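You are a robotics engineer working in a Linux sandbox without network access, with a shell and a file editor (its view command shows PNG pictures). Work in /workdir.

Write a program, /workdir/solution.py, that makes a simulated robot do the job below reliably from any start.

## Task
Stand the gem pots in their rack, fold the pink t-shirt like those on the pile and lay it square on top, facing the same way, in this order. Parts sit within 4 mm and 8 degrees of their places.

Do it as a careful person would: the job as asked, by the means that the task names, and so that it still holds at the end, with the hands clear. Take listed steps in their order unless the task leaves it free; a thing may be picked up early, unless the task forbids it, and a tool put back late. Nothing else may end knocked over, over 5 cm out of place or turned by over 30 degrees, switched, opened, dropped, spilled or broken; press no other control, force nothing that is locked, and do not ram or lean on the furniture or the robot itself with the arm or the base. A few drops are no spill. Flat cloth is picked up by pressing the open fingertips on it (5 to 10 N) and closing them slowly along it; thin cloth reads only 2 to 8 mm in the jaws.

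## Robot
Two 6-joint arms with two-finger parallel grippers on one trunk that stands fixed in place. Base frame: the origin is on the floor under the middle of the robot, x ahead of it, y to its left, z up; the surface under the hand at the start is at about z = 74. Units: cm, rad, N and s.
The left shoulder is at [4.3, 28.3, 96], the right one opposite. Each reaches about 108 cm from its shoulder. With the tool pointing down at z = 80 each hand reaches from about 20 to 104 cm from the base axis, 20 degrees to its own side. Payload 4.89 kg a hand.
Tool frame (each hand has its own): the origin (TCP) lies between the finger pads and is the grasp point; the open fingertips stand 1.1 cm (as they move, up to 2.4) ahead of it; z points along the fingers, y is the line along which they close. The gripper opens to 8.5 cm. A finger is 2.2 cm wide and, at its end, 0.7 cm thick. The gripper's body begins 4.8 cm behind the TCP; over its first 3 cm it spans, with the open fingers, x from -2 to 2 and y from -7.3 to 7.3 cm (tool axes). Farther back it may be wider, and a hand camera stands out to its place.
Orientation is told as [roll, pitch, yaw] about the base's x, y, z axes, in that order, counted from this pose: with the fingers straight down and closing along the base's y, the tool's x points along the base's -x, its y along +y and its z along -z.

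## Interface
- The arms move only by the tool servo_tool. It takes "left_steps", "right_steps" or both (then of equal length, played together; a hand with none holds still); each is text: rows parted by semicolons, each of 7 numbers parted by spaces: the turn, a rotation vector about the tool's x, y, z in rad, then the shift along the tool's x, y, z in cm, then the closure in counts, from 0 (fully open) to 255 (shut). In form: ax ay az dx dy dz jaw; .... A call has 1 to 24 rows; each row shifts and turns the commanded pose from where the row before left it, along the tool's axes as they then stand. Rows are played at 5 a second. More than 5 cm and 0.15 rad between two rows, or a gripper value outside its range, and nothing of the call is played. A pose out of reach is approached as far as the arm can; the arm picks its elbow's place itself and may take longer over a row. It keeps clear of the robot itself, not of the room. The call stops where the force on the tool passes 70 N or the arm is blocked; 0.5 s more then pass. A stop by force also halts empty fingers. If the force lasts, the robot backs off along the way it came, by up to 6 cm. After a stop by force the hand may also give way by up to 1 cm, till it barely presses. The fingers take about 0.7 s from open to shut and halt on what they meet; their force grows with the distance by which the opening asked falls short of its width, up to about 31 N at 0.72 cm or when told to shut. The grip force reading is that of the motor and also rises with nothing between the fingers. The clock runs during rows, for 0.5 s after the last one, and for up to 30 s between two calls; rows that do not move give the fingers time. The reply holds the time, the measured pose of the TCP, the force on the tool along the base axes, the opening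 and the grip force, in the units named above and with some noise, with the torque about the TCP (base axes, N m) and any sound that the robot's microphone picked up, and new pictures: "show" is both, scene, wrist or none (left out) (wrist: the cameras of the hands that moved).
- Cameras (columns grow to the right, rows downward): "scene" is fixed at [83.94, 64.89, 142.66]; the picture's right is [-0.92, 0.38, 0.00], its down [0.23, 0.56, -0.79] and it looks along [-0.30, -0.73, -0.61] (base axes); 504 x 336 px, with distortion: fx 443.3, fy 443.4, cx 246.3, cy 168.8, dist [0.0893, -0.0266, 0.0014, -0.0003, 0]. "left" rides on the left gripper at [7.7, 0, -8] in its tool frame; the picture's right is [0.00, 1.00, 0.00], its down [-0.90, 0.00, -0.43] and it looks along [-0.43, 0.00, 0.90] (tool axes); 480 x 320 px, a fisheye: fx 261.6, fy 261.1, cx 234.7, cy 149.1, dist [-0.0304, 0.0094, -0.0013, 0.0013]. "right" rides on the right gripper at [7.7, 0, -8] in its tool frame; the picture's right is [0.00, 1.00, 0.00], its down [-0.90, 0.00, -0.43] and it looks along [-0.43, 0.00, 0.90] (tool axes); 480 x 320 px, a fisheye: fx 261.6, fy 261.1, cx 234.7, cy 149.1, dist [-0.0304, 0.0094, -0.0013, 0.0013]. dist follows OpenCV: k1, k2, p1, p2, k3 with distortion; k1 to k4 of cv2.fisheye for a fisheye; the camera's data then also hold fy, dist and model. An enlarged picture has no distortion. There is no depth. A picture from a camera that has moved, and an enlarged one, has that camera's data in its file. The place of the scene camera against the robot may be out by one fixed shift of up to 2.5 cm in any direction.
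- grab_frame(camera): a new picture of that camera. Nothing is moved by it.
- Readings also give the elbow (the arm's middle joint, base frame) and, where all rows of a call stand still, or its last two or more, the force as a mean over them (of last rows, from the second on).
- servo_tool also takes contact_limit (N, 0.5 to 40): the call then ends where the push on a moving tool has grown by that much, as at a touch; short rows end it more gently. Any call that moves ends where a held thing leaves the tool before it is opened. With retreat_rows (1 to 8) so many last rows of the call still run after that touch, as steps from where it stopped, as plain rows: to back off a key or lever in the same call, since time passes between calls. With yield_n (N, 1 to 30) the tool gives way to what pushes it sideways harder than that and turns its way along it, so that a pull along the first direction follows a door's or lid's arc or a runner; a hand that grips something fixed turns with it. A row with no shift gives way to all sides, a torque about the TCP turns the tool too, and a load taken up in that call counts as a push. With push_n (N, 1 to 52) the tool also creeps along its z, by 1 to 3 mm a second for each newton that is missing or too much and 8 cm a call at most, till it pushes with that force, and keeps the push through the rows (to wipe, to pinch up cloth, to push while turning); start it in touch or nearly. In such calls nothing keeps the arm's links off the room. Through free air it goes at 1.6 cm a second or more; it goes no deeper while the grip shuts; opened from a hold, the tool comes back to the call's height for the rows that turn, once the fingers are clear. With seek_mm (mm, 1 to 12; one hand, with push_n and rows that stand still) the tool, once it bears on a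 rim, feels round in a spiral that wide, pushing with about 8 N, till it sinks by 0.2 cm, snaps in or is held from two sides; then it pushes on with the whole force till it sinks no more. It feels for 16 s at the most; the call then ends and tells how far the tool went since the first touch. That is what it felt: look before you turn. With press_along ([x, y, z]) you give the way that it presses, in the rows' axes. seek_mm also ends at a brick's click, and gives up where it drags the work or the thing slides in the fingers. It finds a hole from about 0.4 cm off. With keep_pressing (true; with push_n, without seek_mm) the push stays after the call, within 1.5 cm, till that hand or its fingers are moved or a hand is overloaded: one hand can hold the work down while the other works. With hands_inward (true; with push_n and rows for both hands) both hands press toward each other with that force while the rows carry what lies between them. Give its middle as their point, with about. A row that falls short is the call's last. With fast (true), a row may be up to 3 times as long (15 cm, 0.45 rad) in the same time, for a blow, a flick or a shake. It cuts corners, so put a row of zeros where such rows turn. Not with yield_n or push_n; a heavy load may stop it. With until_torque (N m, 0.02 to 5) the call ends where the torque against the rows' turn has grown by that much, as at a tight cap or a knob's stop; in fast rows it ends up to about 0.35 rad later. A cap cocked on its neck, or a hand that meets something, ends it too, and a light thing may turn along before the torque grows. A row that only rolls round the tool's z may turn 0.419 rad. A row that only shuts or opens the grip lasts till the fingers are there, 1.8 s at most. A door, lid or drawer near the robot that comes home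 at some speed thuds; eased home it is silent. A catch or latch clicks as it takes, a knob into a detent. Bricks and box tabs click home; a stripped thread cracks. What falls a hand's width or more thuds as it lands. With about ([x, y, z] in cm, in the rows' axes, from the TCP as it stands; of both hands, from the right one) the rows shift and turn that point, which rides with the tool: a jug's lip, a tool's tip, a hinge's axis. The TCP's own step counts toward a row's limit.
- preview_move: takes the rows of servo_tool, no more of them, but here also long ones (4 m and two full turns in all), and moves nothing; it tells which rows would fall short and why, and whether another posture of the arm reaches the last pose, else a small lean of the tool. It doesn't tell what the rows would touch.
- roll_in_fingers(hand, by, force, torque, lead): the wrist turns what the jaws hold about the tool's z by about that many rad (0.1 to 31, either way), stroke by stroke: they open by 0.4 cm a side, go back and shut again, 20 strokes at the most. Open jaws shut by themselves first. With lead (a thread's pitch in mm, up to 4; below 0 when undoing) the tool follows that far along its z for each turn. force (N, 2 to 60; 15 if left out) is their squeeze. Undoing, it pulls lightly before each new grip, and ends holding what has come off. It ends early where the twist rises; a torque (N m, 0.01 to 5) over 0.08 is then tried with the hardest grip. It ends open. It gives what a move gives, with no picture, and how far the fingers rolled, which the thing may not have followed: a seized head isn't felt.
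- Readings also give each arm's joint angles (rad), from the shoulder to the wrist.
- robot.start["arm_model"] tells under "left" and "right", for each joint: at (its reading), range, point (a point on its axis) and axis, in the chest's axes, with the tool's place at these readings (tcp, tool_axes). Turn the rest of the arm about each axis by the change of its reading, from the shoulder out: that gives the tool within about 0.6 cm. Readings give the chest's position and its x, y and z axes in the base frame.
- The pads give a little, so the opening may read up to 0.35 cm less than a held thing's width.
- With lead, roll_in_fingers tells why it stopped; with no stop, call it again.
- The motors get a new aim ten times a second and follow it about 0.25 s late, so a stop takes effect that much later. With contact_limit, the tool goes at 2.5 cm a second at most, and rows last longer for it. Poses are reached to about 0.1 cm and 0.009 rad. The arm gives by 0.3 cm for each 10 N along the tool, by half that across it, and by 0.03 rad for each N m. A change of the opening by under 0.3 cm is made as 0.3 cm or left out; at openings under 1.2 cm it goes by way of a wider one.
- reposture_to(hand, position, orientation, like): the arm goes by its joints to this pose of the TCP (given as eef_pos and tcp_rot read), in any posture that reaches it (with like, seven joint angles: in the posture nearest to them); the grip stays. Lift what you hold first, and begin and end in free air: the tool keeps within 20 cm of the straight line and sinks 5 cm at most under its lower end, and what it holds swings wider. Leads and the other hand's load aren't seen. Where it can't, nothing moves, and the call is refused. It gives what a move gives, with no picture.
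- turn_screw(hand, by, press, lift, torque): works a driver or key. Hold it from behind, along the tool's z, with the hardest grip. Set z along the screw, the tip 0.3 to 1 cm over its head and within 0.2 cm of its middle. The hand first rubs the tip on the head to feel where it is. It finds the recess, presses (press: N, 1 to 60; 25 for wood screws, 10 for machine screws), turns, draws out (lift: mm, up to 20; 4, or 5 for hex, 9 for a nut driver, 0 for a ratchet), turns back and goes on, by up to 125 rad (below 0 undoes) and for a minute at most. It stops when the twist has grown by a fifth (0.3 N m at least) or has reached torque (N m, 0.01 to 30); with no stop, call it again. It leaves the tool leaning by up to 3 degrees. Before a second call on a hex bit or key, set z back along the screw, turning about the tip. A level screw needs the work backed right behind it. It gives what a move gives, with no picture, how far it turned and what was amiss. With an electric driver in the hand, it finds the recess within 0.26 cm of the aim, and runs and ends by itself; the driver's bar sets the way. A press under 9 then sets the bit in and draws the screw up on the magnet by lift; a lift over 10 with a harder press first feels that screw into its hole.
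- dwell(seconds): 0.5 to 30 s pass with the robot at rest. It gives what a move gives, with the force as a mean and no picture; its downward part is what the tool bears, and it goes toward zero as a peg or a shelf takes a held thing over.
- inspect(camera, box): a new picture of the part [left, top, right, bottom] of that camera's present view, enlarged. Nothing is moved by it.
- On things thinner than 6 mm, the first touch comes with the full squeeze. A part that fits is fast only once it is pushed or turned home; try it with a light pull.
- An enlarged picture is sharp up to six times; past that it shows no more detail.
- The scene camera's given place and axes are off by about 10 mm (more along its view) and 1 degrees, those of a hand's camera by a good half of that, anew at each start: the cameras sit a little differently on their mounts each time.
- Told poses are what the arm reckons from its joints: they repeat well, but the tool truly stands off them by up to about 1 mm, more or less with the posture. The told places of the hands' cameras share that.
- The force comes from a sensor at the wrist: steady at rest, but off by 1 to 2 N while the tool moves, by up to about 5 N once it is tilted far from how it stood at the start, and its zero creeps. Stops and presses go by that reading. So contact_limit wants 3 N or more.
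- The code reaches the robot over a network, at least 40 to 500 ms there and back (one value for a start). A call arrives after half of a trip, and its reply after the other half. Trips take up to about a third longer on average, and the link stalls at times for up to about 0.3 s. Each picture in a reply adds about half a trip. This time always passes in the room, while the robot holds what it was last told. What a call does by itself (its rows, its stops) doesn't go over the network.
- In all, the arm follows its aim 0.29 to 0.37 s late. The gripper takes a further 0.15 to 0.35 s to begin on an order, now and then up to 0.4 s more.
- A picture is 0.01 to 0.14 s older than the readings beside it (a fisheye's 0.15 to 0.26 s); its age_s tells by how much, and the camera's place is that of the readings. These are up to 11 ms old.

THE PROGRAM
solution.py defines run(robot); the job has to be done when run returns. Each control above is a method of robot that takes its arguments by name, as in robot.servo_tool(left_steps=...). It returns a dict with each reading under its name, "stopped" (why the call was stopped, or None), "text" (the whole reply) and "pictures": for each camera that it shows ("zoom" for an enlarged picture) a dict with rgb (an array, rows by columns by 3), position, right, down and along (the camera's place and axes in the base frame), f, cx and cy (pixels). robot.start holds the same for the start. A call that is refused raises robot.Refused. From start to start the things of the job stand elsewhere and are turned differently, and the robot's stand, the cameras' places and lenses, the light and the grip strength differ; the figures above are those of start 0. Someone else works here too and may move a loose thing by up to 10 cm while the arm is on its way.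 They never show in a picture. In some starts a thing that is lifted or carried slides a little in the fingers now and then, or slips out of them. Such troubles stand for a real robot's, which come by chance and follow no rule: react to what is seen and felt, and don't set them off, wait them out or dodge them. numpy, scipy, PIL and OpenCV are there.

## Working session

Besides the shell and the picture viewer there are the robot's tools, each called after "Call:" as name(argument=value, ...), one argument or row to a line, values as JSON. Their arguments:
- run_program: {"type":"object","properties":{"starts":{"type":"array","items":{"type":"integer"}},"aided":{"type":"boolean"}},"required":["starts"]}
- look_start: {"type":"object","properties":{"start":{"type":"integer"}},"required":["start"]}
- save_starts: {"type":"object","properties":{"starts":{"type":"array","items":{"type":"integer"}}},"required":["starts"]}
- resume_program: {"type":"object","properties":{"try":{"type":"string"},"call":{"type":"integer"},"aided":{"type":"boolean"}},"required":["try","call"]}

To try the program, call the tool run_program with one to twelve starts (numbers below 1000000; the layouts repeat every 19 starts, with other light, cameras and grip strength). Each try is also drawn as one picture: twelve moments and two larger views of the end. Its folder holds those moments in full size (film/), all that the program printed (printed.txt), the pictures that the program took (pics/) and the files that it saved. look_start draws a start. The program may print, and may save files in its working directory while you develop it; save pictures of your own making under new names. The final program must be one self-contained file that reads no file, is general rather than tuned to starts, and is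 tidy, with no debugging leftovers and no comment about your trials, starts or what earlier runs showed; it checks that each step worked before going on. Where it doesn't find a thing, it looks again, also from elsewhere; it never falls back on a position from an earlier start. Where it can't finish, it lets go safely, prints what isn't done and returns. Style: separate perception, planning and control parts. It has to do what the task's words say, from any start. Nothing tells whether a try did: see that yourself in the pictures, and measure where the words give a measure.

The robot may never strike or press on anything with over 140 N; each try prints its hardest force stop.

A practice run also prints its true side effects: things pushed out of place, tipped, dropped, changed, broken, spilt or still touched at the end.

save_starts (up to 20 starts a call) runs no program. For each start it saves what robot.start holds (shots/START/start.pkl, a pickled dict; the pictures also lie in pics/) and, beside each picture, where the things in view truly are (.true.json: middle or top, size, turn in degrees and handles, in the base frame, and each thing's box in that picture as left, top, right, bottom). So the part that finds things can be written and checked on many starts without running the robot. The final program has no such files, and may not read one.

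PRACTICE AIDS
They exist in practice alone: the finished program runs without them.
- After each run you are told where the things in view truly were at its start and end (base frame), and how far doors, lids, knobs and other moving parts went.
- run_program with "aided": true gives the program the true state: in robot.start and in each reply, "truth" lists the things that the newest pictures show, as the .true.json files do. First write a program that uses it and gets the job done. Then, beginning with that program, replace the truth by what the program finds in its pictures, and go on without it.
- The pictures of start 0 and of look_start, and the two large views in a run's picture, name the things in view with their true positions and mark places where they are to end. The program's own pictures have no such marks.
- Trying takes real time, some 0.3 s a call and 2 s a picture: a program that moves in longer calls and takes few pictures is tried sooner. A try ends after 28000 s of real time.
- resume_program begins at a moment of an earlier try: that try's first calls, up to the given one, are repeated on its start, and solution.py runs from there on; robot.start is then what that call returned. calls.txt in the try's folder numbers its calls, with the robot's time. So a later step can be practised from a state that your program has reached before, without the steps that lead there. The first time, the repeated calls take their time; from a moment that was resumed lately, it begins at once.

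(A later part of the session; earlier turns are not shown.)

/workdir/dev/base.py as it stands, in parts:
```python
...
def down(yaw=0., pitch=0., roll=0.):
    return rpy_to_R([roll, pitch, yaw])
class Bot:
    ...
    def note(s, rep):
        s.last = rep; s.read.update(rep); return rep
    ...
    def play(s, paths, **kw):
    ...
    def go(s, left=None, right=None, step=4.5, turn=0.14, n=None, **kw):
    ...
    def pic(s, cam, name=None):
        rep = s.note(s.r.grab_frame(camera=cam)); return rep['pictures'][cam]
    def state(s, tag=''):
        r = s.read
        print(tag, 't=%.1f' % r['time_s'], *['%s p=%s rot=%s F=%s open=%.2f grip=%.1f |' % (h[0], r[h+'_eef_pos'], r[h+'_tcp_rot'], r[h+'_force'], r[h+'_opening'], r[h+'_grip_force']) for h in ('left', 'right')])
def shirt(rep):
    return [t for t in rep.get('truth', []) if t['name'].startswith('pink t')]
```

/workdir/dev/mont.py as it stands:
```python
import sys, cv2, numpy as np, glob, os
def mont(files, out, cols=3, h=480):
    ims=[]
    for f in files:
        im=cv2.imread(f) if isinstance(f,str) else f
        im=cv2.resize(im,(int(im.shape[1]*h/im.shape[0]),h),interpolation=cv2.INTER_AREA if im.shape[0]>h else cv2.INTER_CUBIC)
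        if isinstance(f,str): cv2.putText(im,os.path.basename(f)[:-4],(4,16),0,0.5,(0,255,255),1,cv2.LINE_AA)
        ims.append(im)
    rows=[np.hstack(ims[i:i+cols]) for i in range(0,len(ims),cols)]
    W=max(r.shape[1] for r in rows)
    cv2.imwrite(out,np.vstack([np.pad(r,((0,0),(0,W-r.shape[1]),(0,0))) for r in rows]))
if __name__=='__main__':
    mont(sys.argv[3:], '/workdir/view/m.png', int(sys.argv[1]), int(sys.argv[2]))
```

View /workdir/view/m.png

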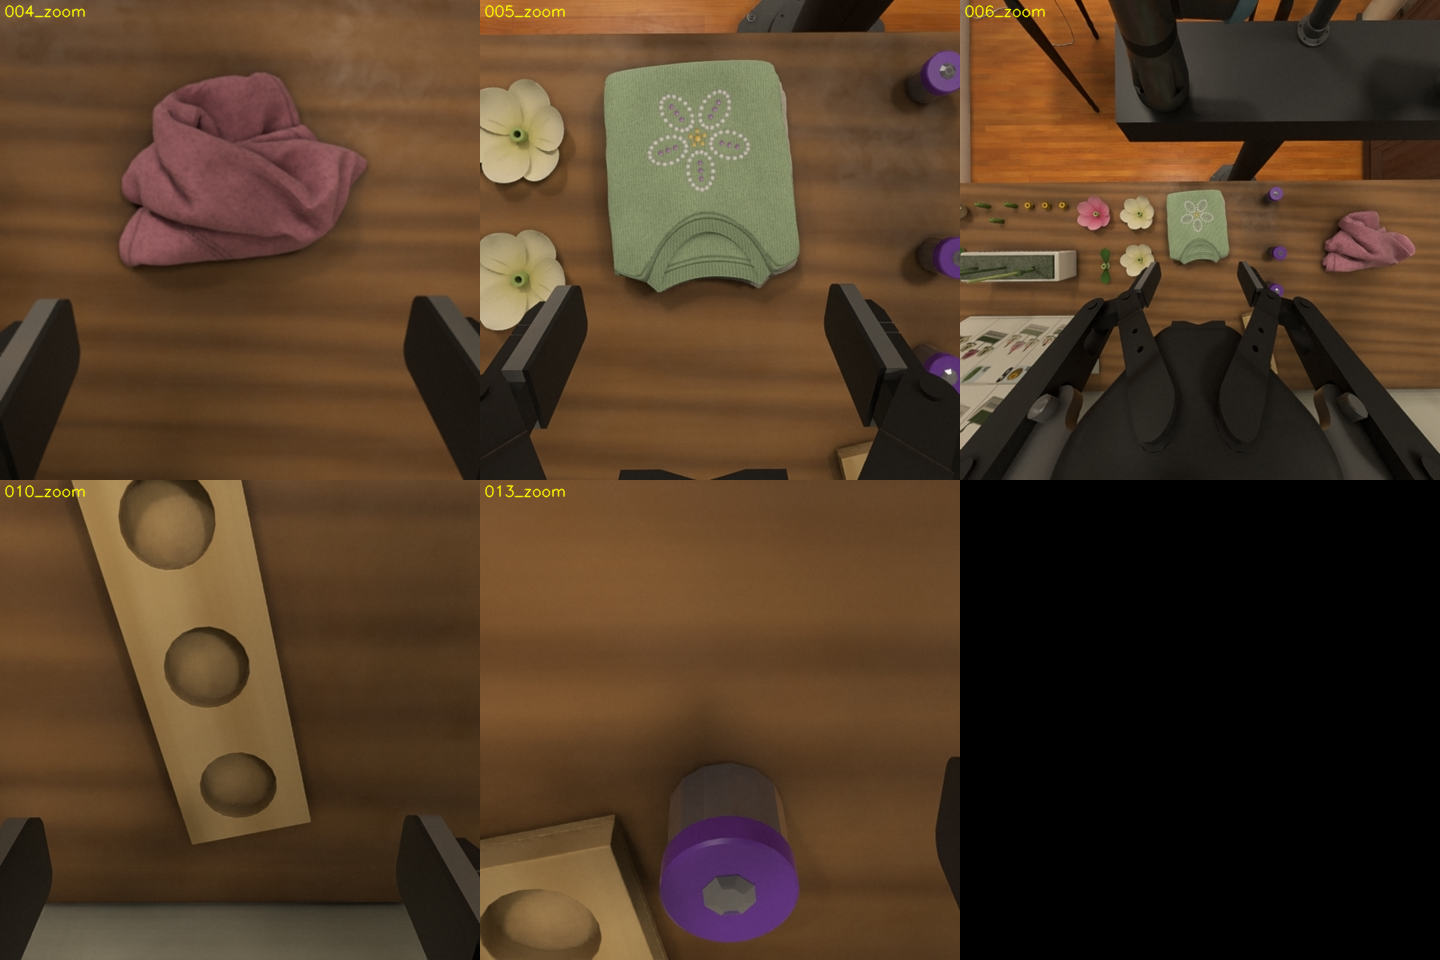

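View /workdir/runs/003_start0/film.png

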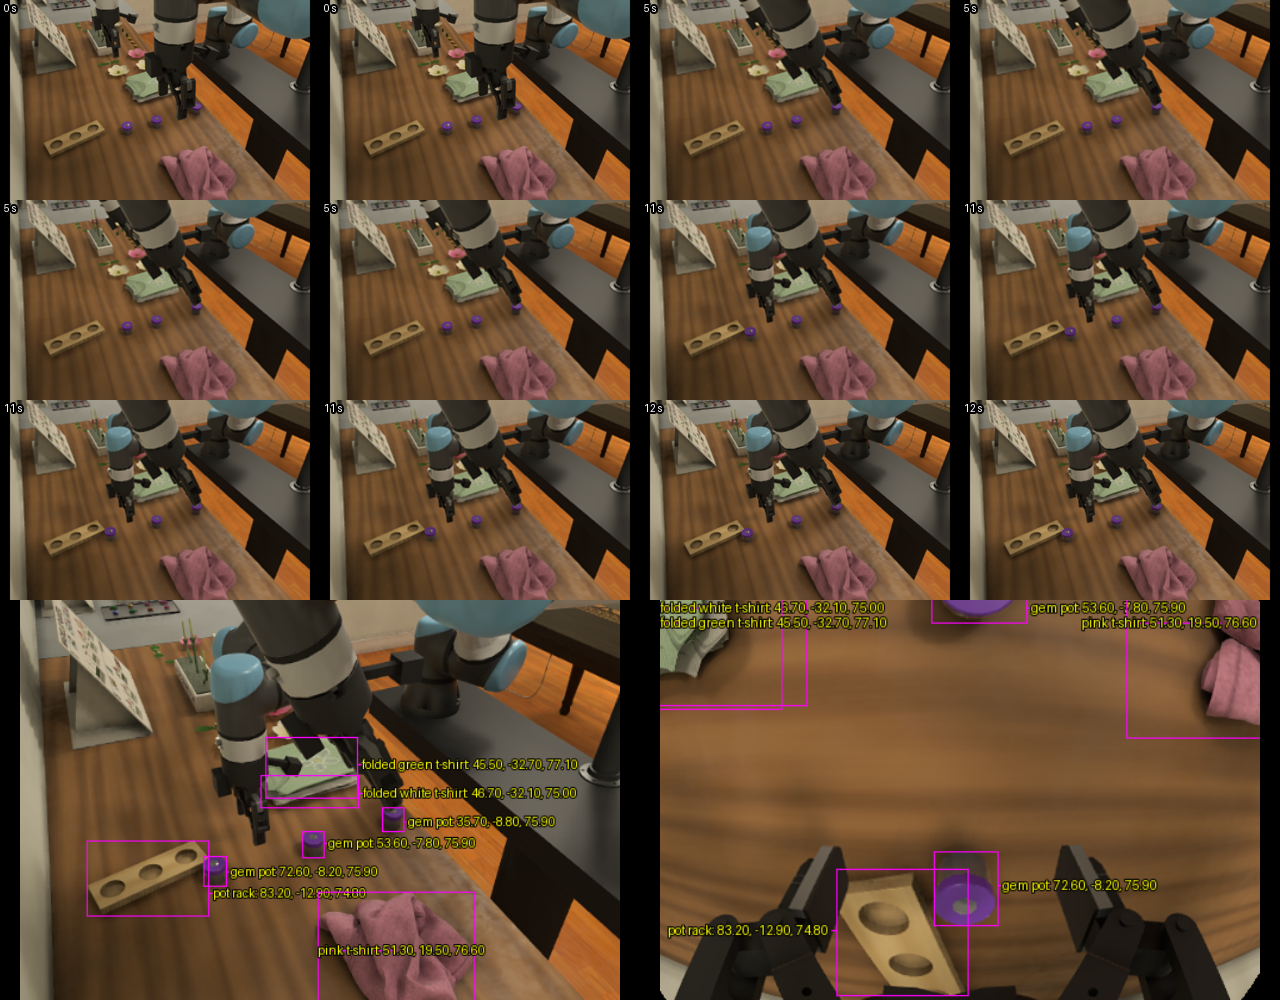

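```bash
cd /workdir && cat >> dev/base.py <<'EOF'
def tr(b, tag=''):
    for t in shirt(b.last): print('   ', tag, {k: v for k, v in t.items() if k not in ('name', 'box')})
def pinch(b, h, xy, yaw=0., opening=5., push=7., z0=84., rows=8):
    j = int(255 * (1 - opening / 8.5))
    b.go(**{h: ([xy[0], xy[1], z0], down(yaw), j)})
    b.go(**{h: ([xy[0], xy[1], 74.5], None)}, step=1.0, contact_limit=4); b.state('touch')
    p, R = b.p[h], b.R[h]
    b.play({h: [(p, R, j)] * 2 + [(p, R, int(j + (255 - j) * k / rows)) for k in range(1, rows + 1)] + [(p, R, 255)] * 2}, push_n=push); b.state('pinched')
EOF
cat > /tmp/exp.py <<'EOF'

def run(robot):
    b = Bot(robot)
    t=time.time()
    b.go(left=([62,30,125], down(0, 0.44)))
    robot.inspect(camera='left', box=[0,0,480,320])
    pinch(b,'left',(58,11),yaw=0.8,opening=5)
    print(time.time()-t)
    b.go(left=([58,15,100], down(0)), show='scene'); tr(b); b.state(); print(time.time()-t)
    b.go(left=([58,20,138], down(0)), show='scene'); tr(b); b.state(); print(time.time()-t)
    Rr = down(np.pi/2, -np.pi/2+0.44)
    b.go(right=([58,-25,110], Rr), show='both'); tr(b); b.state(); print(time.time()-t)
    robot.inspect(camera='right', box=[80,0,400,320])
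EOF
cat dev/base.py /tmp/exp.py > solution.py
```

```text
(no output)
```

Call:
run_program(
  starts=[0],
  aided=true,
)

```text
start 0: the program ran to its end; ended at 29 s after 9 calls; force stops 0; side effects: gem tee is still touched; picture: runs/004_start0/film.png
truly, at the start (base frame, cm): pot rack middle [83.2, -12.9, 74.8], turned 13.0 degrees; gem pot middle [35.7, -8.8, 75.9], turned -45.0 degrees; gem pot middle [53.6, -7.8, 75.9], turned -96.0 degrees; gem pot middle [65.0, -8.9, 75.9], turned 172.0 degrees; pink t-shirt middle [51.3, 19.5, 76.6], its own corners (two of the hem, then the upper outer ends) [[52.9, 18.6, 74.1], [50.4, 24.8, 74.1], [48.8, 28.7, 74.5], [56.7, 11.3, 74.1]], the middle of its top edge [52.9, 30.9, 74.1], 24% lying open; folded green t-shirt middle [45.5, -32.7, 77.1], turned -86.0 degrees; folded white t-shirt middle [46.7, -32.1, 75.0], turned -89.0 degrees; wide petal ring middle [55.8, -51.7, 75.1], turned -90.0 degrees; wide petal ring middle [40.8, -51.7, 75.1], turned -80.0 degrees
truly, at the end (base frame, cm): pot rack middle [83.2, -12.9, 74.8], turned 13.0 degrees; gem pot middle [35.7, -8.8, 75.9], turned -45.0 degrees; gem pot middle [53.6, -7.8, 75.9], turned -96.0 degrees; gem pot middle [65.0, -8.9, 75.9], turned 172.0 degrees; pink t-shirt middle [58.3, 20.7, 113.9], its own corners (two of the hem, then the upper outer ends) [[51.6, 15.3, 109.4], [57.6, 25.2, 92.9], [59.9, 23.6, 92.7], [57.2, 20.2, 135.5]], the middle of its top edge [64.0, 17.7, 114.5], 12% lying open; folded green t-shirt middle [45.5, -32.7, 77.1], turned -86.0 degrees; folded white t-shirt middle [46.7, -32.1, 75.0], turned -89.0 degrees; wide petal ring middle [55.8, -51.7, 75.1], turned -90.0 degrees
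  stopped: stopped in row 9 (left hand): the force on the tool changed by as much as was asked; the commanded pose now lies on the row's line, as far along as the tool got
touch t=10.1 l p=[58.07, 10.93, 76.49] rot=[0.002, 0.0, 0.801] F=[-0.2, -0.4, 3.4] open=5.00 grip=0.4 | r p=[63.54, -25.16, 100.65] rot=[-0.002, 0.0, 0.002] F=[0.2, -0.5, 0.4] open=8.52 grip=0.0 |
pinched t=19.1 l p=[58.08, 10.98, 76.81] rot=[0.0, -0.003, 0.801] F=[-1.3, -0.2, 7.0] open=0.71 grip=10.7 | r p=[63.53, -25.16, 100.66] rot=[-0.002, 0.0, 0.002] F=[0.0, -0.4, 0.5] open=8.52 grip=0.1 |
56.60433053970337
     {'centre': [54.0, 19.8, 81.8], 'corners': [[43.2, 15.9, 77.4], [59.4, 13.8, 91.5], [62.1, 24.3, 83.0], [47.3, 27.9, 74.3]], 'top_z': 100.0, 'own_corners': [[54.5, 18.1, 74.2], [50.5, 24.5, 74.1], [48.4, 28.1, 74.7], [57.2, 15.1, 97.5]], 'lies_open': 0.18, 'neck': [59.7, 22.5, 77.6]}
 t=21.3 l p=[58.03, 15.08, 99.8] rot=[-0.002, 0.002, -0.002] F=[-0.7, 0.0, -0.2] open=0.68 grip=9.2 | r p=[63.54, -25.15, 100.65] rot=[-0.002, 0.0, 0.002] F=[-0.2, -1.0, 0.7] open=8.52 grip=0.1 |
69.96196556091309
     {'centre': [58.5, 21.1, 113.9], 'corners': [[53.0, 28.8, 100.8], [52.4, 15.1, 109.3], [66.8, 19.1, 109.7], [64.7, 25.4, 104.2]], 'top_z': 138.0, 'own_corners': [[52.4, 15.1, 109.3], [57.8, 25.9, 93.0], [60.3, 24.5, 92.8], [57.2, 20.2, 135.5]], 'lies_open': 0.13, 'neck': [64.1, 18.5, 114.5]}
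 t=24.2 l p=[58.02, 20.18, 137.76] rot=[0.0, 0.0, -0.002] F=[-0.4, -0.5, 0.3] open=0.68 grip=9.1 | r p=[63.55, -25.15, 100.65] rot=[-0.002, 0.0, 0.002] F=[-0.2, -0.2, 0.1] open=8.52 grip=0.1 |
83.6851179599762
     {'centre': [58.3, 20.7, 113.9], 'corners': [[51.7, 15.2, 109.4], [66.6, 18.3, 109.7], [64.9, 24.2, 104.9], [53.0, 28.4, 100.7]], 'top_z': 138.0, 'own_corners': [[51.7, 15.2, 109.4], [57.5, 25.2, 92.9], [59.8, 23.7, 92.7], [57.2, 20.2, 135.5]], 'lies_open': 0.12, 'neck': [64.0, 17.9, 114.5]}
 t=28.2 l p=[58.05, 20.19, 137.75] rot=[0.0, 0.003, -0.002] F=[-0.1, 0.0, 0.1] open=0.68 grip=9.6 | r p=[58.04, -25.06, 110.01] rot=[-0.007, -1.131, 1.572] F=[-0.6, 4.9, 2.8] open=8.52 grip=0.1 |
101.39334464073181
```

```bash
cd /workdir; python3 dev/mont.py 3 480 $(ls runs/004_start0/pics/*.png | grep -v /000_)
```

```text
(no output)
```

View /workdir/view/m.png

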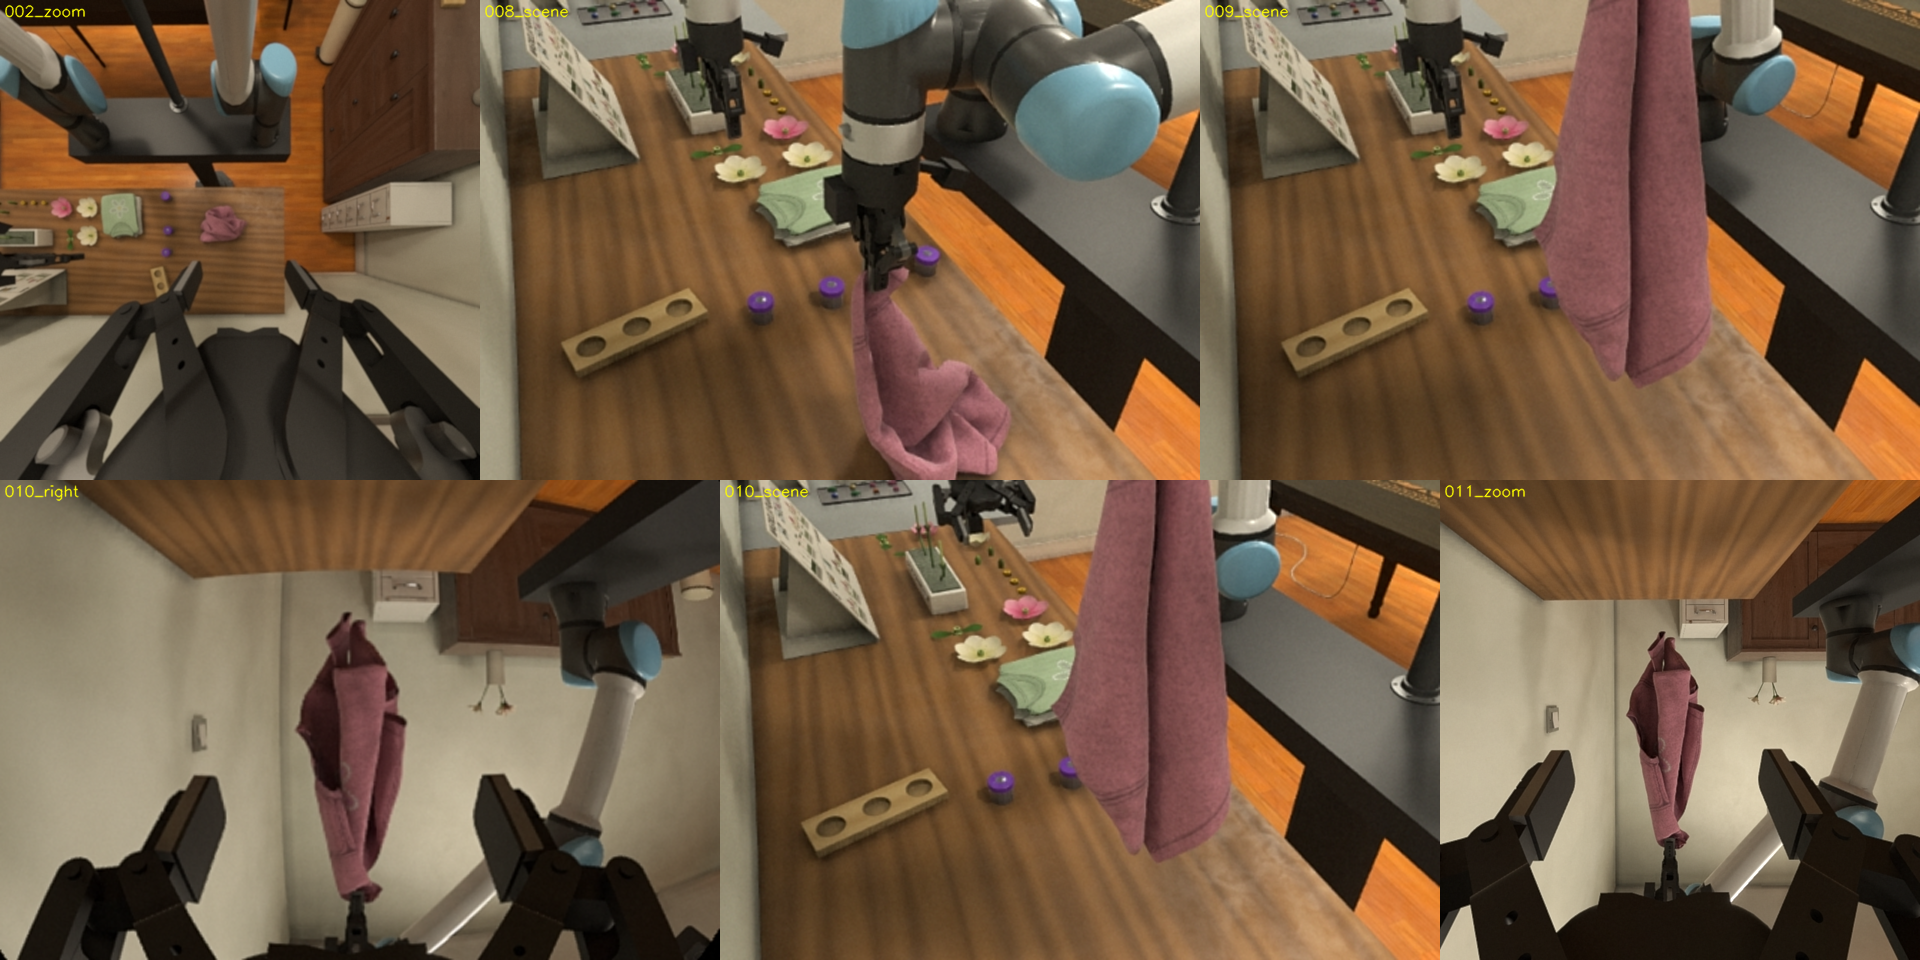

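Call:
resume_program(
  try="runs/004_start0",
  call=7,
  aided=true,
)

```text
start 0: the program ran to its end; ended at 34 s after 4 calls; force stops 0; side effects: gem tee is still touched; picture: runs/005_start0/film.png
truly, at the start (base frame, cm): pot rack middle [83.2, -12.9, 74.8], turned 13.0 degrees; gem pot middle [35.7, -8.8, 75.9], turned -45.0 degrees; gem pot middle [53.6, -7.8, 75.9], turned -96.0 degrees; gem pot middle [65.0, -8.9, 75.9], turned 172.0 degrees; pink t-shirt middle [51.3, 19.5, 76.6], its own corners (two of the hem, then the upper outer ends) [[52.9, 18.6, 74.1], [50.4, 24.8, 74.1], [48.8, 28.7, 74.5], [56.7, 11.3, 74.1]], the middle of its top edge [52.9, 30.9, 74.1], 24% lying open; folded green t-shirt middle [45.5, -32.7, 77.1], turned -86.0 degrees; folded white t-shirt middle [46.7, -32.1, 75.0], turned -89.0 degrees; wide petal ring middle [55.8, -51.7, 75.1], turned -90.0 degrees; wide petal ring middle [40.8, -51.7, 75.1], turned -80.0 degrees
truly, at the end (base frame, cm): pot rack middle [83.2, -12.9, 74.8], turned 13.0 degrees; gem pot middle [35.7, -8.8, 75.9], turned -45.0 degrees; gem pot middle [53.6, -7.8, 75.9], turned -96.0 degrees; gem pot middle [65.0, -8.9, 75.9], turned 172.0 degrees; pink t-shirt middle [58.3, 25.9, 75.9], its own corners (two of the hem, then the upper outer ends) [[50.7, 25.2, 75.1], [56.0, 13.1, 74.1], [59.6, 10.3, 74.1], [57.1, 44.2, 76.7]], the middle of its top edge [65.8, 28.0, 76.8], 31% lying open
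     {'centre': [58.3, 25.8, 75.9], 'corners': [[50.6, 11.7, 75.5], [62.2, 6.8, 74.4], [60.6, 44.6, 77.5], [53.7, 45.0, 77.0]], 'top_z': 79.2, 'own_corners': [[50.8, 25.2, 75.1], [56.0, 13.0, 74.1], [59.6, 10.3, 74.1], [57.1, 44.2, 76.7]], 'lies_open': 0.31, 'neck': [65.7, 28.0, 76.8]}
 t=30.3 l p=[57.9, 44.2, 78.98] rot=[-0.005, 0.0, 0.0] F=[-0.3, -0.8, 0.7] open=0.68 grip=9.4 | r p=[49.98, -30.02, 110.01] rot=[-0.002, 0.44, 0.0] F=[-0.9, 0.8, 0.8] open=8.52 grip=0.1 |
     {'centre': [58.3, 25.9, 75.9], 'corners': [[50.5, 11.7, 75.5], [62.2, 6.8, 74.4], [60.6, 44.6, 77.5], [53.8, 45.0, 77.0]], 'top_z': 79.2, 'own_corners': [[50.7, 25.2, 75.1], [56.0, 13.1, 74.1], [59.6, 10.3, 74.1], [57.1, 44.2, 76.7]], 'lies_open': 0.31, 'neck': [65.8, 28.0, 76.8]}
47.57325506210327
```

```bash
cd /workdir; r=$(ls -d runs/* | tail -1); cat $r/calls.txt; python3 dev/mont.py 3 480 $(ls $r/pics/*.png | grep -v /000_)
```

```text
1 1.9 s servo_tool
2 2.2 s inspect
3 5.8 s servo_tool
4 10.1 s servo_tool
5 19.1 s servo_tool
6 21.3 s servo_tool
7 24.2 s servo_tool
8 26.5 s servo_tool
9 30.3 s servo_tool
10 33.7 s servo_tool
11 34.1 s inspect
```

View /workdir/view/m.png

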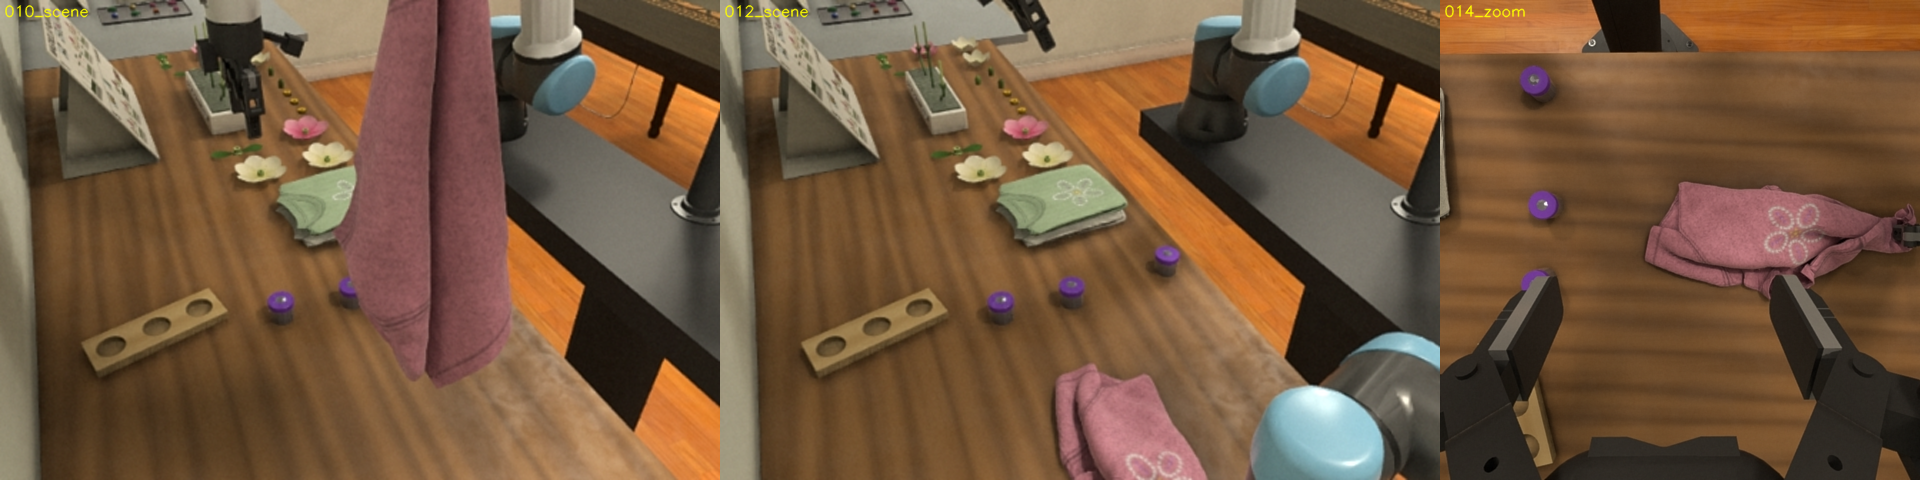

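```bash
cd /workdir && cat > /tmp/exp.py <<'EOF'

def run(robot):
    b = Bot(robot)
    t=time.time()
    b.note(robot.inspect(camera='right', box=[180,100,330,220]))
    pinch(b,'right',(60.5,9),yaw=0.,opening=3.5, z0=80, rows=4)
    b.go(left=([55,40,115],down(0)), right=([55,5,115],down(0)), show='scene'); tr(b); b.state()
    for d in (2,2,2,2):
        b.go(left=(b.p['left']+[0,d/2,0],), right=(b.p['right']-[0,d/2,0],), n=2); tr(b); b.state()
        if b.read['right_force'][1]>4: break
    b.pic('scene'); tr(b)
    print(time.time()-t)
EOF
cat dev/base.py /tmp/exp.py > solution.py
```

```text
(no output)
```

Call:
resume_program(
  try="runs/005_start0",
  call=11,
  aided=true,
)

```text
start 0: the program ran to its end; ended at 52 s after 9 calls; force stops 0; side effects: gem tee is still touched; picture: runs/006_start0/film.png
truly, at the start (base frame, cm): pot rack middle [83.2, -12.9, 74.8], turned 13.0 degrees; gem pot middle [35.7, -8.8, 75.9], turned -45.0 degrees; gem pot middle [53.6, -7.8, 75.9], turned -96.0 degrees; gem pot middle [65.0, -8.9, 75.9], turned 172.0 degrees; pink t-shirt middle [51.3, 19.5, 76.6], its own corners (two of the hem, then the upper outer ends) [[52.9, 18.6, 74.1], [50.4, 24.8, 74.1], [48.8, 28.7, 74.5], [56.7, 11.3, 74.1]], the middle of its top edge [52.9, 30.9, 74.1], 24% lying open; folded green t-shirt middle [45.5, -32.7, 77.1], turned -86.0 degrees; folded white t-shirt middle [46.7, -32.1, 75.0], turned -89.0 degrees; wide petal ring middle [55.8, -51.7, 75.1], turned -90.0 degrees; wide petal ring middle [40.8, -51.7, 75.1], turned -80.0 degrees
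truly, at the end (base frame, cm): pot rack middle [83.2, -12.9, 74.8], turned 13.0 degrees; gem pot middle [35.7, -8.8, 75.9], turned -45.0 degrees; gem pot middle [53.6, -7.8, 75.9], turned -96.0 degrees; gem pot middle [65.0, -8.9, 75.9], turned 172.0 degrees; pink t-shirt middle [54.9, 23.0, 105.3], its own corners (two of the hem, then the upper outer ends) [[52.8, 37.1, 87.2], [53.7, 9.2, 87.0], [54.8, 2.2, 110.3], [54.2, 42.8, 112.7]], the middle of its top edge [61.4, 21.9, 107.8], 24% lying open
04] F=[-1.1, 0.4, 3.3] open=3.55 grip=0.5 |
pinched t=44.2 l p=[57.89, 44.22, 78.96] rot=[-0.003, 0.0, 0.0] F=[-1.1, -0.7, 0.7] open=0.68 grip=10.1 | r p=[60.48, 9.16, 76.97] rot=[0.005, 0.002, -0.005] F=[-0.3, 1.3, 7.0] open=0.48 grip=23.4 |
     {'centre': [54.7, 23.1, 103.2], 'corners': [[50.8, 40.7, 113.0], [51.6, 4.5, 112.8], [58.2, 4.7, 112.7], [57.8, 39.8, 113.8]], 'top_z': 115.1, 'own_corners': [[53.9, 37.6, 85.2], [54.2, 8.8, 85.2], [54.8, 4.9, 110.4], [54.2, 40.0, 112.6]], 'lies_open': 0.22, 'neck': [62.0, 22.3, 101.9]}
 t=47.0 l p=[54.99, 40.03, 114.94] rot=[-0.002, -0.002, 0.0] F=[-0.2, -1.0, 0.3] open=0.68 grip=9.8 | r p=[54.94, 5.01, 114.72] rot=[-0.003, 0.0, 0.004] F=[-0.6, 0.1, -0.7] open=0.44 grip=22.9 |
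     {'centre': [54.7, 23.1, 103.9], 'corners': [[50.8, 41.7, 113.0], [51.5, 3.7, 112.7], [58.3, 3.8, 112.7], [57.9, 40.8, 113.7]], 'top_z': 115.2, 'own_corners': [[52.6, 37.4, 85.8], [53.4, 8.9, 85.7], [54.8, 4.0, 110.4], [54.2, 41.0, 112.7]], 'lies_open': 0.22, 'neck': [61.3, 22.2, 103.3]}
 t=48.5 l p=[54.99, 41.0, 114.97] rot=[-0.005, 0.0, 0.0] F=[0.1, -2.1, 0.4] open=0.71 grip=10.3 | r p=[54.97, 4.08, 114.68] rot=[-0.002, 0.0, 0.004] F=[-0.1, 1.0, -0.1] open=0.44 grip=23.1 |
     {'centre': [54.8, 23.0, 104.6], 'corners': [[50.9, 42.6, 112.9], [51.5, 2.9, 112.6], [58.2, 2.8, 112.6], [57.9, 41.7, 113.6]], 'top_z': 115.1, 'own_corners': [[52.9, 37.2, 86.5], [53.5, 9.0, 86.4], [54.8, 3.0, 110.4], [54.2, 41.9, 112.7]], 'lies_open': 0.23, 'neck': [61.2, 21.8, 105.7]}
 t=49.9 l p=[55.0, 41.96, 114.94] rot=[-0.007, 0.0, -0.002] F=[0.1, -3.9, 0.2] open=0.71 grip=10.2 | r p=[54.94, 3.07, 114.69] rot=[0.0, 0.0, 0.004] F=[0.2, 3.4, -0.3] open=0.44 grip=23.4 |
     {'centre': [54.9, 23.0, 105.3], 'corners': [[50.9, 43.5, 112.8], [51.9, 1.8, 113.0], [58.3, 1.9, 112.6], [57.8, 42.4, 113.5]], 'top_z': 115.1, 'own_corners': [[52.8, 37.1, 87.2], [53.8, 9.2, 87.0], [54.8, 2.2, 110.3], [54.2, 42.8, 112.7]], 'lies_open': 0.24, 'neck': [61.4, 21.9, 107.8]}
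 t=51.4 l p=[54.99, 42.86, 114.91] rot=[-0.011, 0.0, -0.002] F=[-0.4, -6.6, -0.1] open=0.77 grip=10.8 | r p=[54.96, 2.15, 114.68] rot=[0.003, -0.002, 0.003] F=[-0.3, 6.9, 0.1] open=0.48 grip=22.2 |
     {'centre': [54.9, 23.0, 105.3], 'corners': [[50.9, 43.5, 112.8], [51.9, 1.8, 113.0], [58.3, 1.8, 112.6], [57.8, 42.4, 113.5]], 'top_z': 115.1, 'own_corners': [[52.8, 37.1, 87.2], [53.7, 9.2, 87.0], [54.8, 2.2, 110.3], [54.2, 42.8, 112.7]], 'lies_open': 0.24, 'neck': [61.4, 21.9, 107.8]}
92.29157948493958
```

```bash
cd /workdir; r=$(ls -d runs/* | tail -1); cat $r/printed.txt; tail -n 12 $r/calls.txt; python3 dev/mont.py 3 480 $(ls $r/pics/*.png | grep -v /000_ | tail -3) $r/film/11*
```

```text
  stopped: stopped in row 5 (right hand): the force on the tool changed by as much as was asked; the commanded pose now lies on the row's line, as far along as the tool got
touch t=40.0 l p=[57.9, 44.22, 78.96] rot=[-0.003, 0.0, 0.0] F=[-0.8, -0.3, 0.7] open=0.68 grip=9.4 | r p=[60.45, 9.03, 76.9] rot=[0.003, 0.004, -0.004] F=[-1.1, 0.4, 3.3] open=3.55 grip=0.5 |
pinched t=44.2 l p=[57.89, 44.22, 78.96] rot=[-0.003, 0.0, 0.0] F=[-1.1, -0.7, 0.7] open=0.68 grip=10.1 | r p=[60.48, 9.16, 76.97] rot=[0.005, 0.002, -0.005] F=[-0.3, 1.3, 7.0] open=0.48 grip=23.4 |
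     {'centre': [54.7, 23.1, 103.2], 'corners': [[50.8, 40.7, 113.0], [51.6, 4.5, 112.8], [58.2, 4.7, 112.7], [57.8, 39.8, 113.8]], 'top_z': 115.1, 'own_corners': [[53.9, 37.6, 85.2], [54.2, 8.8, 85.2], [54.8, 4.9, 110.4], [54.2, 40.0, 112.6]], 'lies_open': 0.22, 'neck': [62.0, 22.3, 101.9]}
 t=47.0 l p=[54.99, 40.03, 114.94] rot=[-0.002, -0.002, 0.0] F=[-0.2, -1.0, 0.3] open=0.68 grip=9.8 | r p=[54.94, 5.01, 114.72] rot=[-0.003, 0.0, 0.004] F=[-0.6, 0.1, -0.7] open=0.44 grip=22.9 |
     {'centre': [54.7, 23.1, 103.9], 'corners': [[50.8, 41.7, 113.0], [51.5, 3.7, 112.7], [58.3, 3.8, 112.7], [57.9, 40.8, 113.7]], 'top_z': 115.2, 'own_corners': [[52.6, 37.4, 85.8], [53.4, 8.9, 85.7], [54.8, 4.0, 110.4], [54.2, 41.0, 112.7]], 'lies_open': 0.22, 'neck': [61.3, 22.2, 103.3]}
 t=48.5 l p=[54.99, 41.0, 114.97] rot=[-0.005, 0.0, 0.0] F=[0.1, -2.1, 0.4] open=0.71 grip=10.3 | r p=[54.97, 4.08, 114.68] rot=[-0.002, 0.0, 0.004] F=[-0.1, 1.0, -0.1] open=0.44 grip=23.1 |
     {'centre': [54.8, 23.0, 104.6], 'corners': [[50.9, 42.6, 112.9], [51.5, 2.9, 112.6], [58.2, 2.8, 112.6], [57.9, 41.7, 113.6]], 'top_z': 115.1, 'own_corners': [[52.9, 37.2, 86.5], [53.5, 9.0, 86.4], [54.8, 3.0, 110.4], [54.2, 41.9, 112.7]], 'lies_open': 0.23, 'neck': [61.2, 21.8, 105.7]}
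 t=49.9 l p=[55.0, 41.96, 114.94] rot=[-0.007, 0.0, -0.002] F=[0.1, -3.9, 0.2] open=0.71 grip=10.2 | r p=[54.94, 3.07, 114.69] rot=[0.0, 0.0, 0.004] F=[0.2, 3.4, -0.3] open=0.44 grip=23.4 |
     {'centre': [54.9, 23.0, 105.3], 'corners': [[50.9, 43.5, 112.8], [51.9, 1.8, 113.0], [58.3, 1.9, 112.6], [57.8, 42.4, 113.5]], 'top_z': 115.1, 'own_corners': [[52.8, 37.1, 87.2], [53.8, 9.2, 87.0], [54.8, 2.2, 110.3], [54.2, 42.8, 112.7]], 'lies_open': 0.24, 'neck': [61.4, 21.9, 107.8]}
 t=51.4 l p=[54.99, 42.86, 114.91] rot=[-0.011, 0.0, -0.002] F=[-0.4, -6.6, -0.1] open=0.77 grip=10.8 | r p=[54.96, 2.15, 114.68] rot=[0.003, -0.002, 0.003] F=[-0.3, 6.9, 0.1] open=0.48 grip=22.2 |
     {'centre': [54.9, 23.0, 105.3], 'corners': [[50.9, 43.5, 112.8], [51.9, 1.8, 113.0], [58.3, 1.8, 112.6], [57.8, 42.4, 113.5]], 'top_z': 115.1, 'own_corners': [[52.8, 37.1, 87.2], [53.7, 9.2, 87.0], [54.8, 2.2, 110.3], [54.2, 42.8, 112.7]], 'lies_open': 0.24, 'neck': [61.4, 21.9, 107.8]}
92.29157948493958
9 30.3 s servo_tool
10 33.7 s servo_tool
11 34.1 s inspect
12 34.6 s inspect
13 37.4 s servo_tool
14 40.0 s servo_tool
15 44.2 s servo_tool
16 47.0 s servo_tool
17 48.5 s servo_tool
18 49.9 s servo_tool
19 51.4 s servo_tool
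20 51.7 s grab_frame
```

View /workdir/view/m.png

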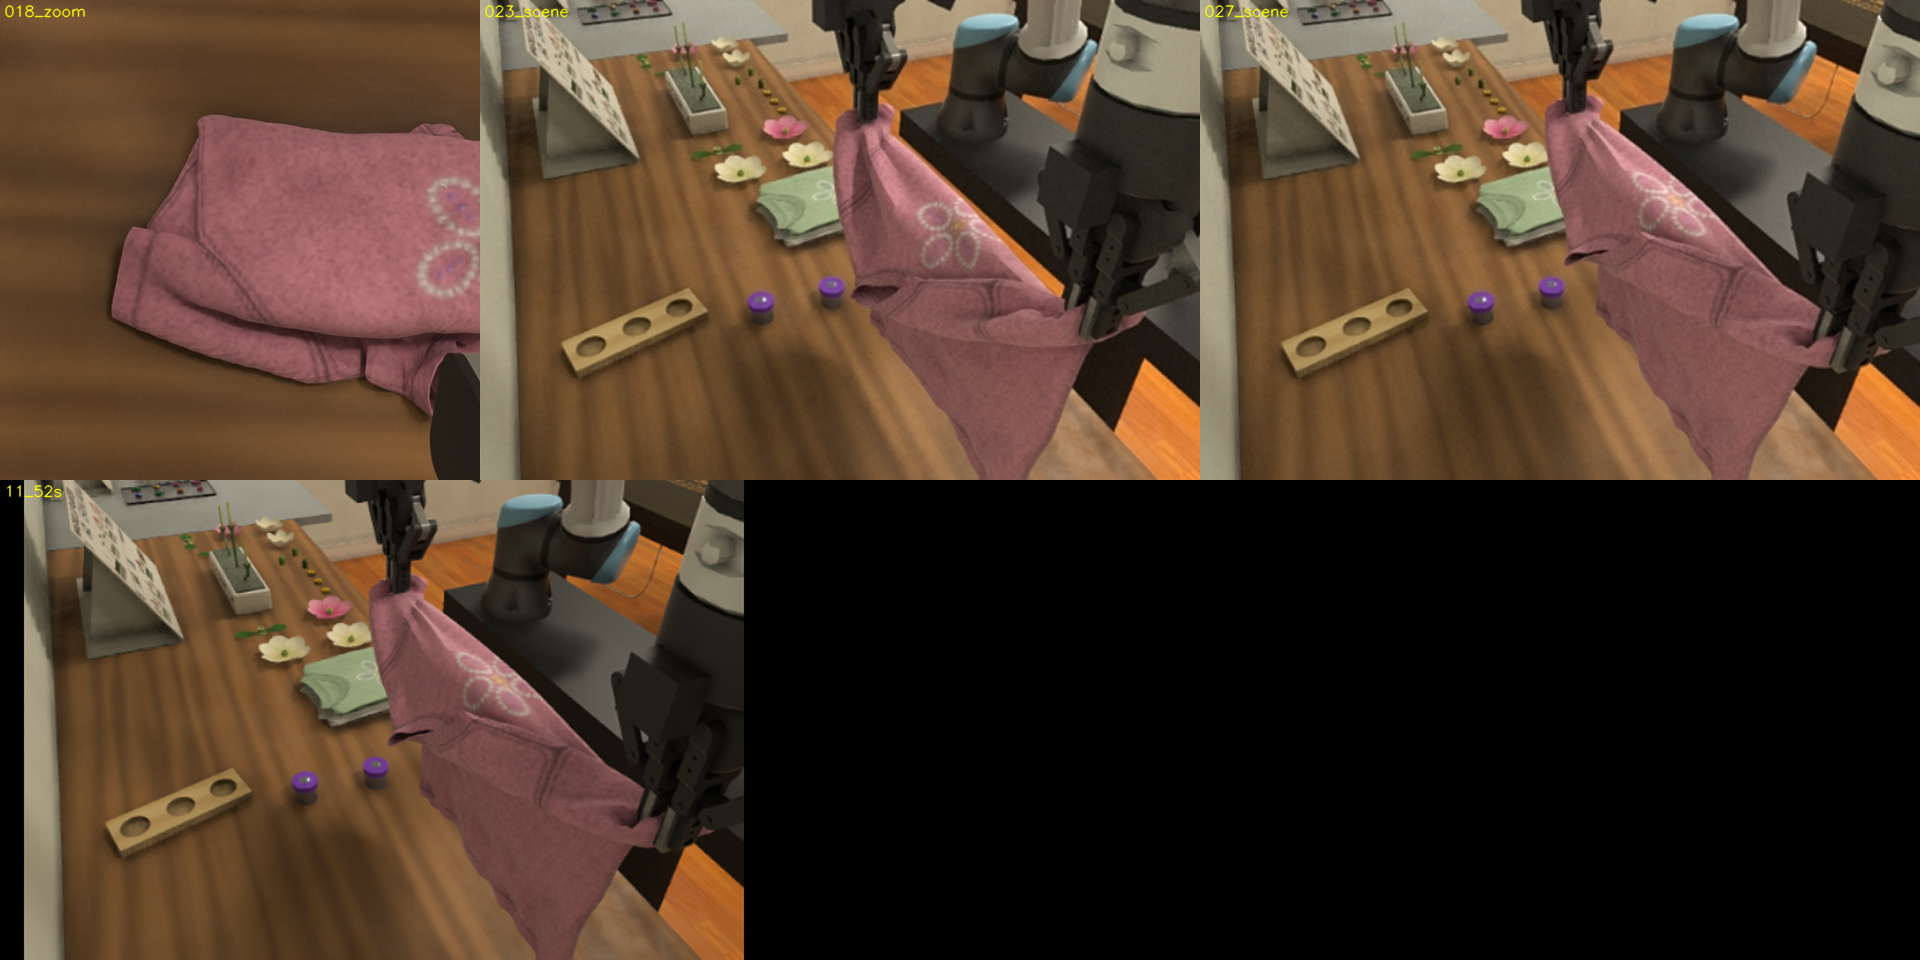

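```bash
cd /workdir && cat >> dev/base.py <<'EOF'
import builtins
def print(*a):
    with open('log.txt', 'a') as f: builtins.print(*a, file=f)
def tr(b, tag=''):
    for t in shirt(b.last): print('   ', tag, 'own', t['own_corners'], 'neck', t['neck'], 'open', t['lies_open'], 'top', t['top_z'])
def _state(s, tag=''):
    r = s.read
    print(tag, 't=%.1f' % r['time_s'], *['%s %s F%s o%.2f g%.0f |' % (h[0], np.round(r[h+'_eef_pos'],1).tolist(), r[h+'_force'], r[h+'_opening'], r[h+'_grip_force']) for h in ('left', 'right')])
Bot.state = _state
def look(b, h, xy, z=115, box=(110,20,370,280), **other):
    b.go(**{h:([xy[0]+3.5, xy[1], z], down(0,0.44), 0)}, **other)
    return b.note(b.r.inspect(camera=h, box=list(box)))
EOF
cat > dev/last.sh <<'EOF'
#!/bin/bash
# usage: last.sh npics cols
cd /workdir; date; r=$(ls -d runs/* | tail -1); echo $r; cat $r/log.txt; tail -n 1 $r/calls.txt; python3 dev/mont.py ${2:-3} ${3:-480} $(ls $r/pics/*.png | grep -v /000_ | tail -${1:-3})
EOF
chmod +x dev/last.sh
cat > /tmp/exp.py <<'EOF'

def run(robot):
    b = Bot(robot)
    t=time.time()
    def both(x,z,n=None,**k): return b.go(left=([x,42.5,z],), right=([x,2.5,z],), n=n, **k)
    both(40,106)
    P=[(40+k*3.0,104-k*2.6) for k in range(0,11)]+[(72,77.5)]
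    b.play({'left':[([x,42.5,z],down(0),255) for x,z in P],'right':[([x,2.5,z],down(0),255) for x,z in P]},show='scene'); tr(b); b.state()
    b.go(left=(None,None,120), right=(None,None,120), n=4)
    both(72,90)
    look(b,'left',(58,22),z=112,right=([55,-25,110],)); tr(b)
    b.note(robot.inspect(camera='left', box=[170,110,310,250]))
    print(time.time()-t)
EOF
cat dev/base.py /tmp/exp.py > solution.py
```

```text
(no output)
```

Call:
resume_program(
  try="runs/006_start0",
  call=18,
  aided=true,
)

```text
start 0: the program ran to its end; ended at 65 s after 7 calls; force stops 0; side effects: none; picture: runs/007_start0/film.png
truly, at the start (base frame, cm): pot rack middle [83.2, -12.9, 74.8], turned 13.0 degrees; gem pot middle [35.7, -8.8, 75.9], turned -45.0 degrees; gem pot middle [53.6, -7.8, 75.9], turned -96.0 degrees; gem pot middle [65.0, -8.9, 75.9], turned 172.0 degrees; pink t-shirt middle [51.3, 19.5, 76.6], its own corners (two of the hem, then the upper outer ends) [[52.9, 18.6, 74.1], [50.4, 24.8, 74.1], [48.8, 28.7, 74.5], [56.7, 11.3, 74.1]], the middle of its top edge [52.9, 30.9, 74.1], 24% lying open; folded green t-shirt middle [45.5, -32.7, 77.1], turned -86.0 degrees; folded white t-shirt middle [46.7, -32.1, 75.0], turned -89.0 degrees; wide petal ring middle [55.8, -51.7, 75.1], turned -90.0 degrees; wide petal ring middle [40.8, -51.7, 75.1], turned -80.0 degrees
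truly, at the end (base frame, cm): pot rack middle [83.2, -12.9, 74.8], turned 13.0 degrees; gem pot middle [35.7, -8.8, 75.9], turned -45.0 degrees; gem pot middle [53.6, -7.8, 75.9], turned -96.0 degrees; gem pot middle [65.0, -8.9, 75.9], turned 172.0 degrees; pink t-shirt middle [65.9, 23.1, 74.7], its own corners (two of the hem, then the upper outer ends) [[46.6, 37.9, 74.9], [45.5, 9.2, 74.6], [71.4, 3.7, 74.3], [70.9, 41.9, 75.0]], the middle of its top edge [81.5, 22.5, 74.7], 76% lying open; folded green t-shirt middle [45.5, -32.7, 77.1], turned -86.0 degrees; folded white t-shirt middle [46.7, -32.1, 75.0], turned -89.0 degrees; wide petal ring middle [55.8, -51.7, 75.1], turned -90.0 degrees
```

```bash
/workdir/dev/last.sh 3 3
```

```text
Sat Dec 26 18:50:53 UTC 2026
runs/007_start0
     own [[46.8, 37.9, 75.2], [45.4, 9.6, 74.7], [71.3, 2.8, 74.2], [71.1, 42.6, 75.4]] neck [79.8, 22.6, 75.3] open 0.74 top 77.9
 t=55.2 l [71.9, 42.7, 77.7] F[-0.9, -4.9, 0.9] o0.71 g11 | r [72.0, 2.4, 77.6] F[-0.9, 5.1, 0.5] o0.48 g23 |
     own [[46.6, 37.9, 74.9], [45.5, 9.2, 74.6], [71.4, 3.7, 74.3], [70.9, 41.9, 75.0]] neck [81.5, 22.5, 74.7] open 0.76 top 77.5
58.776713609695435
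25 65.0 s inspect
```

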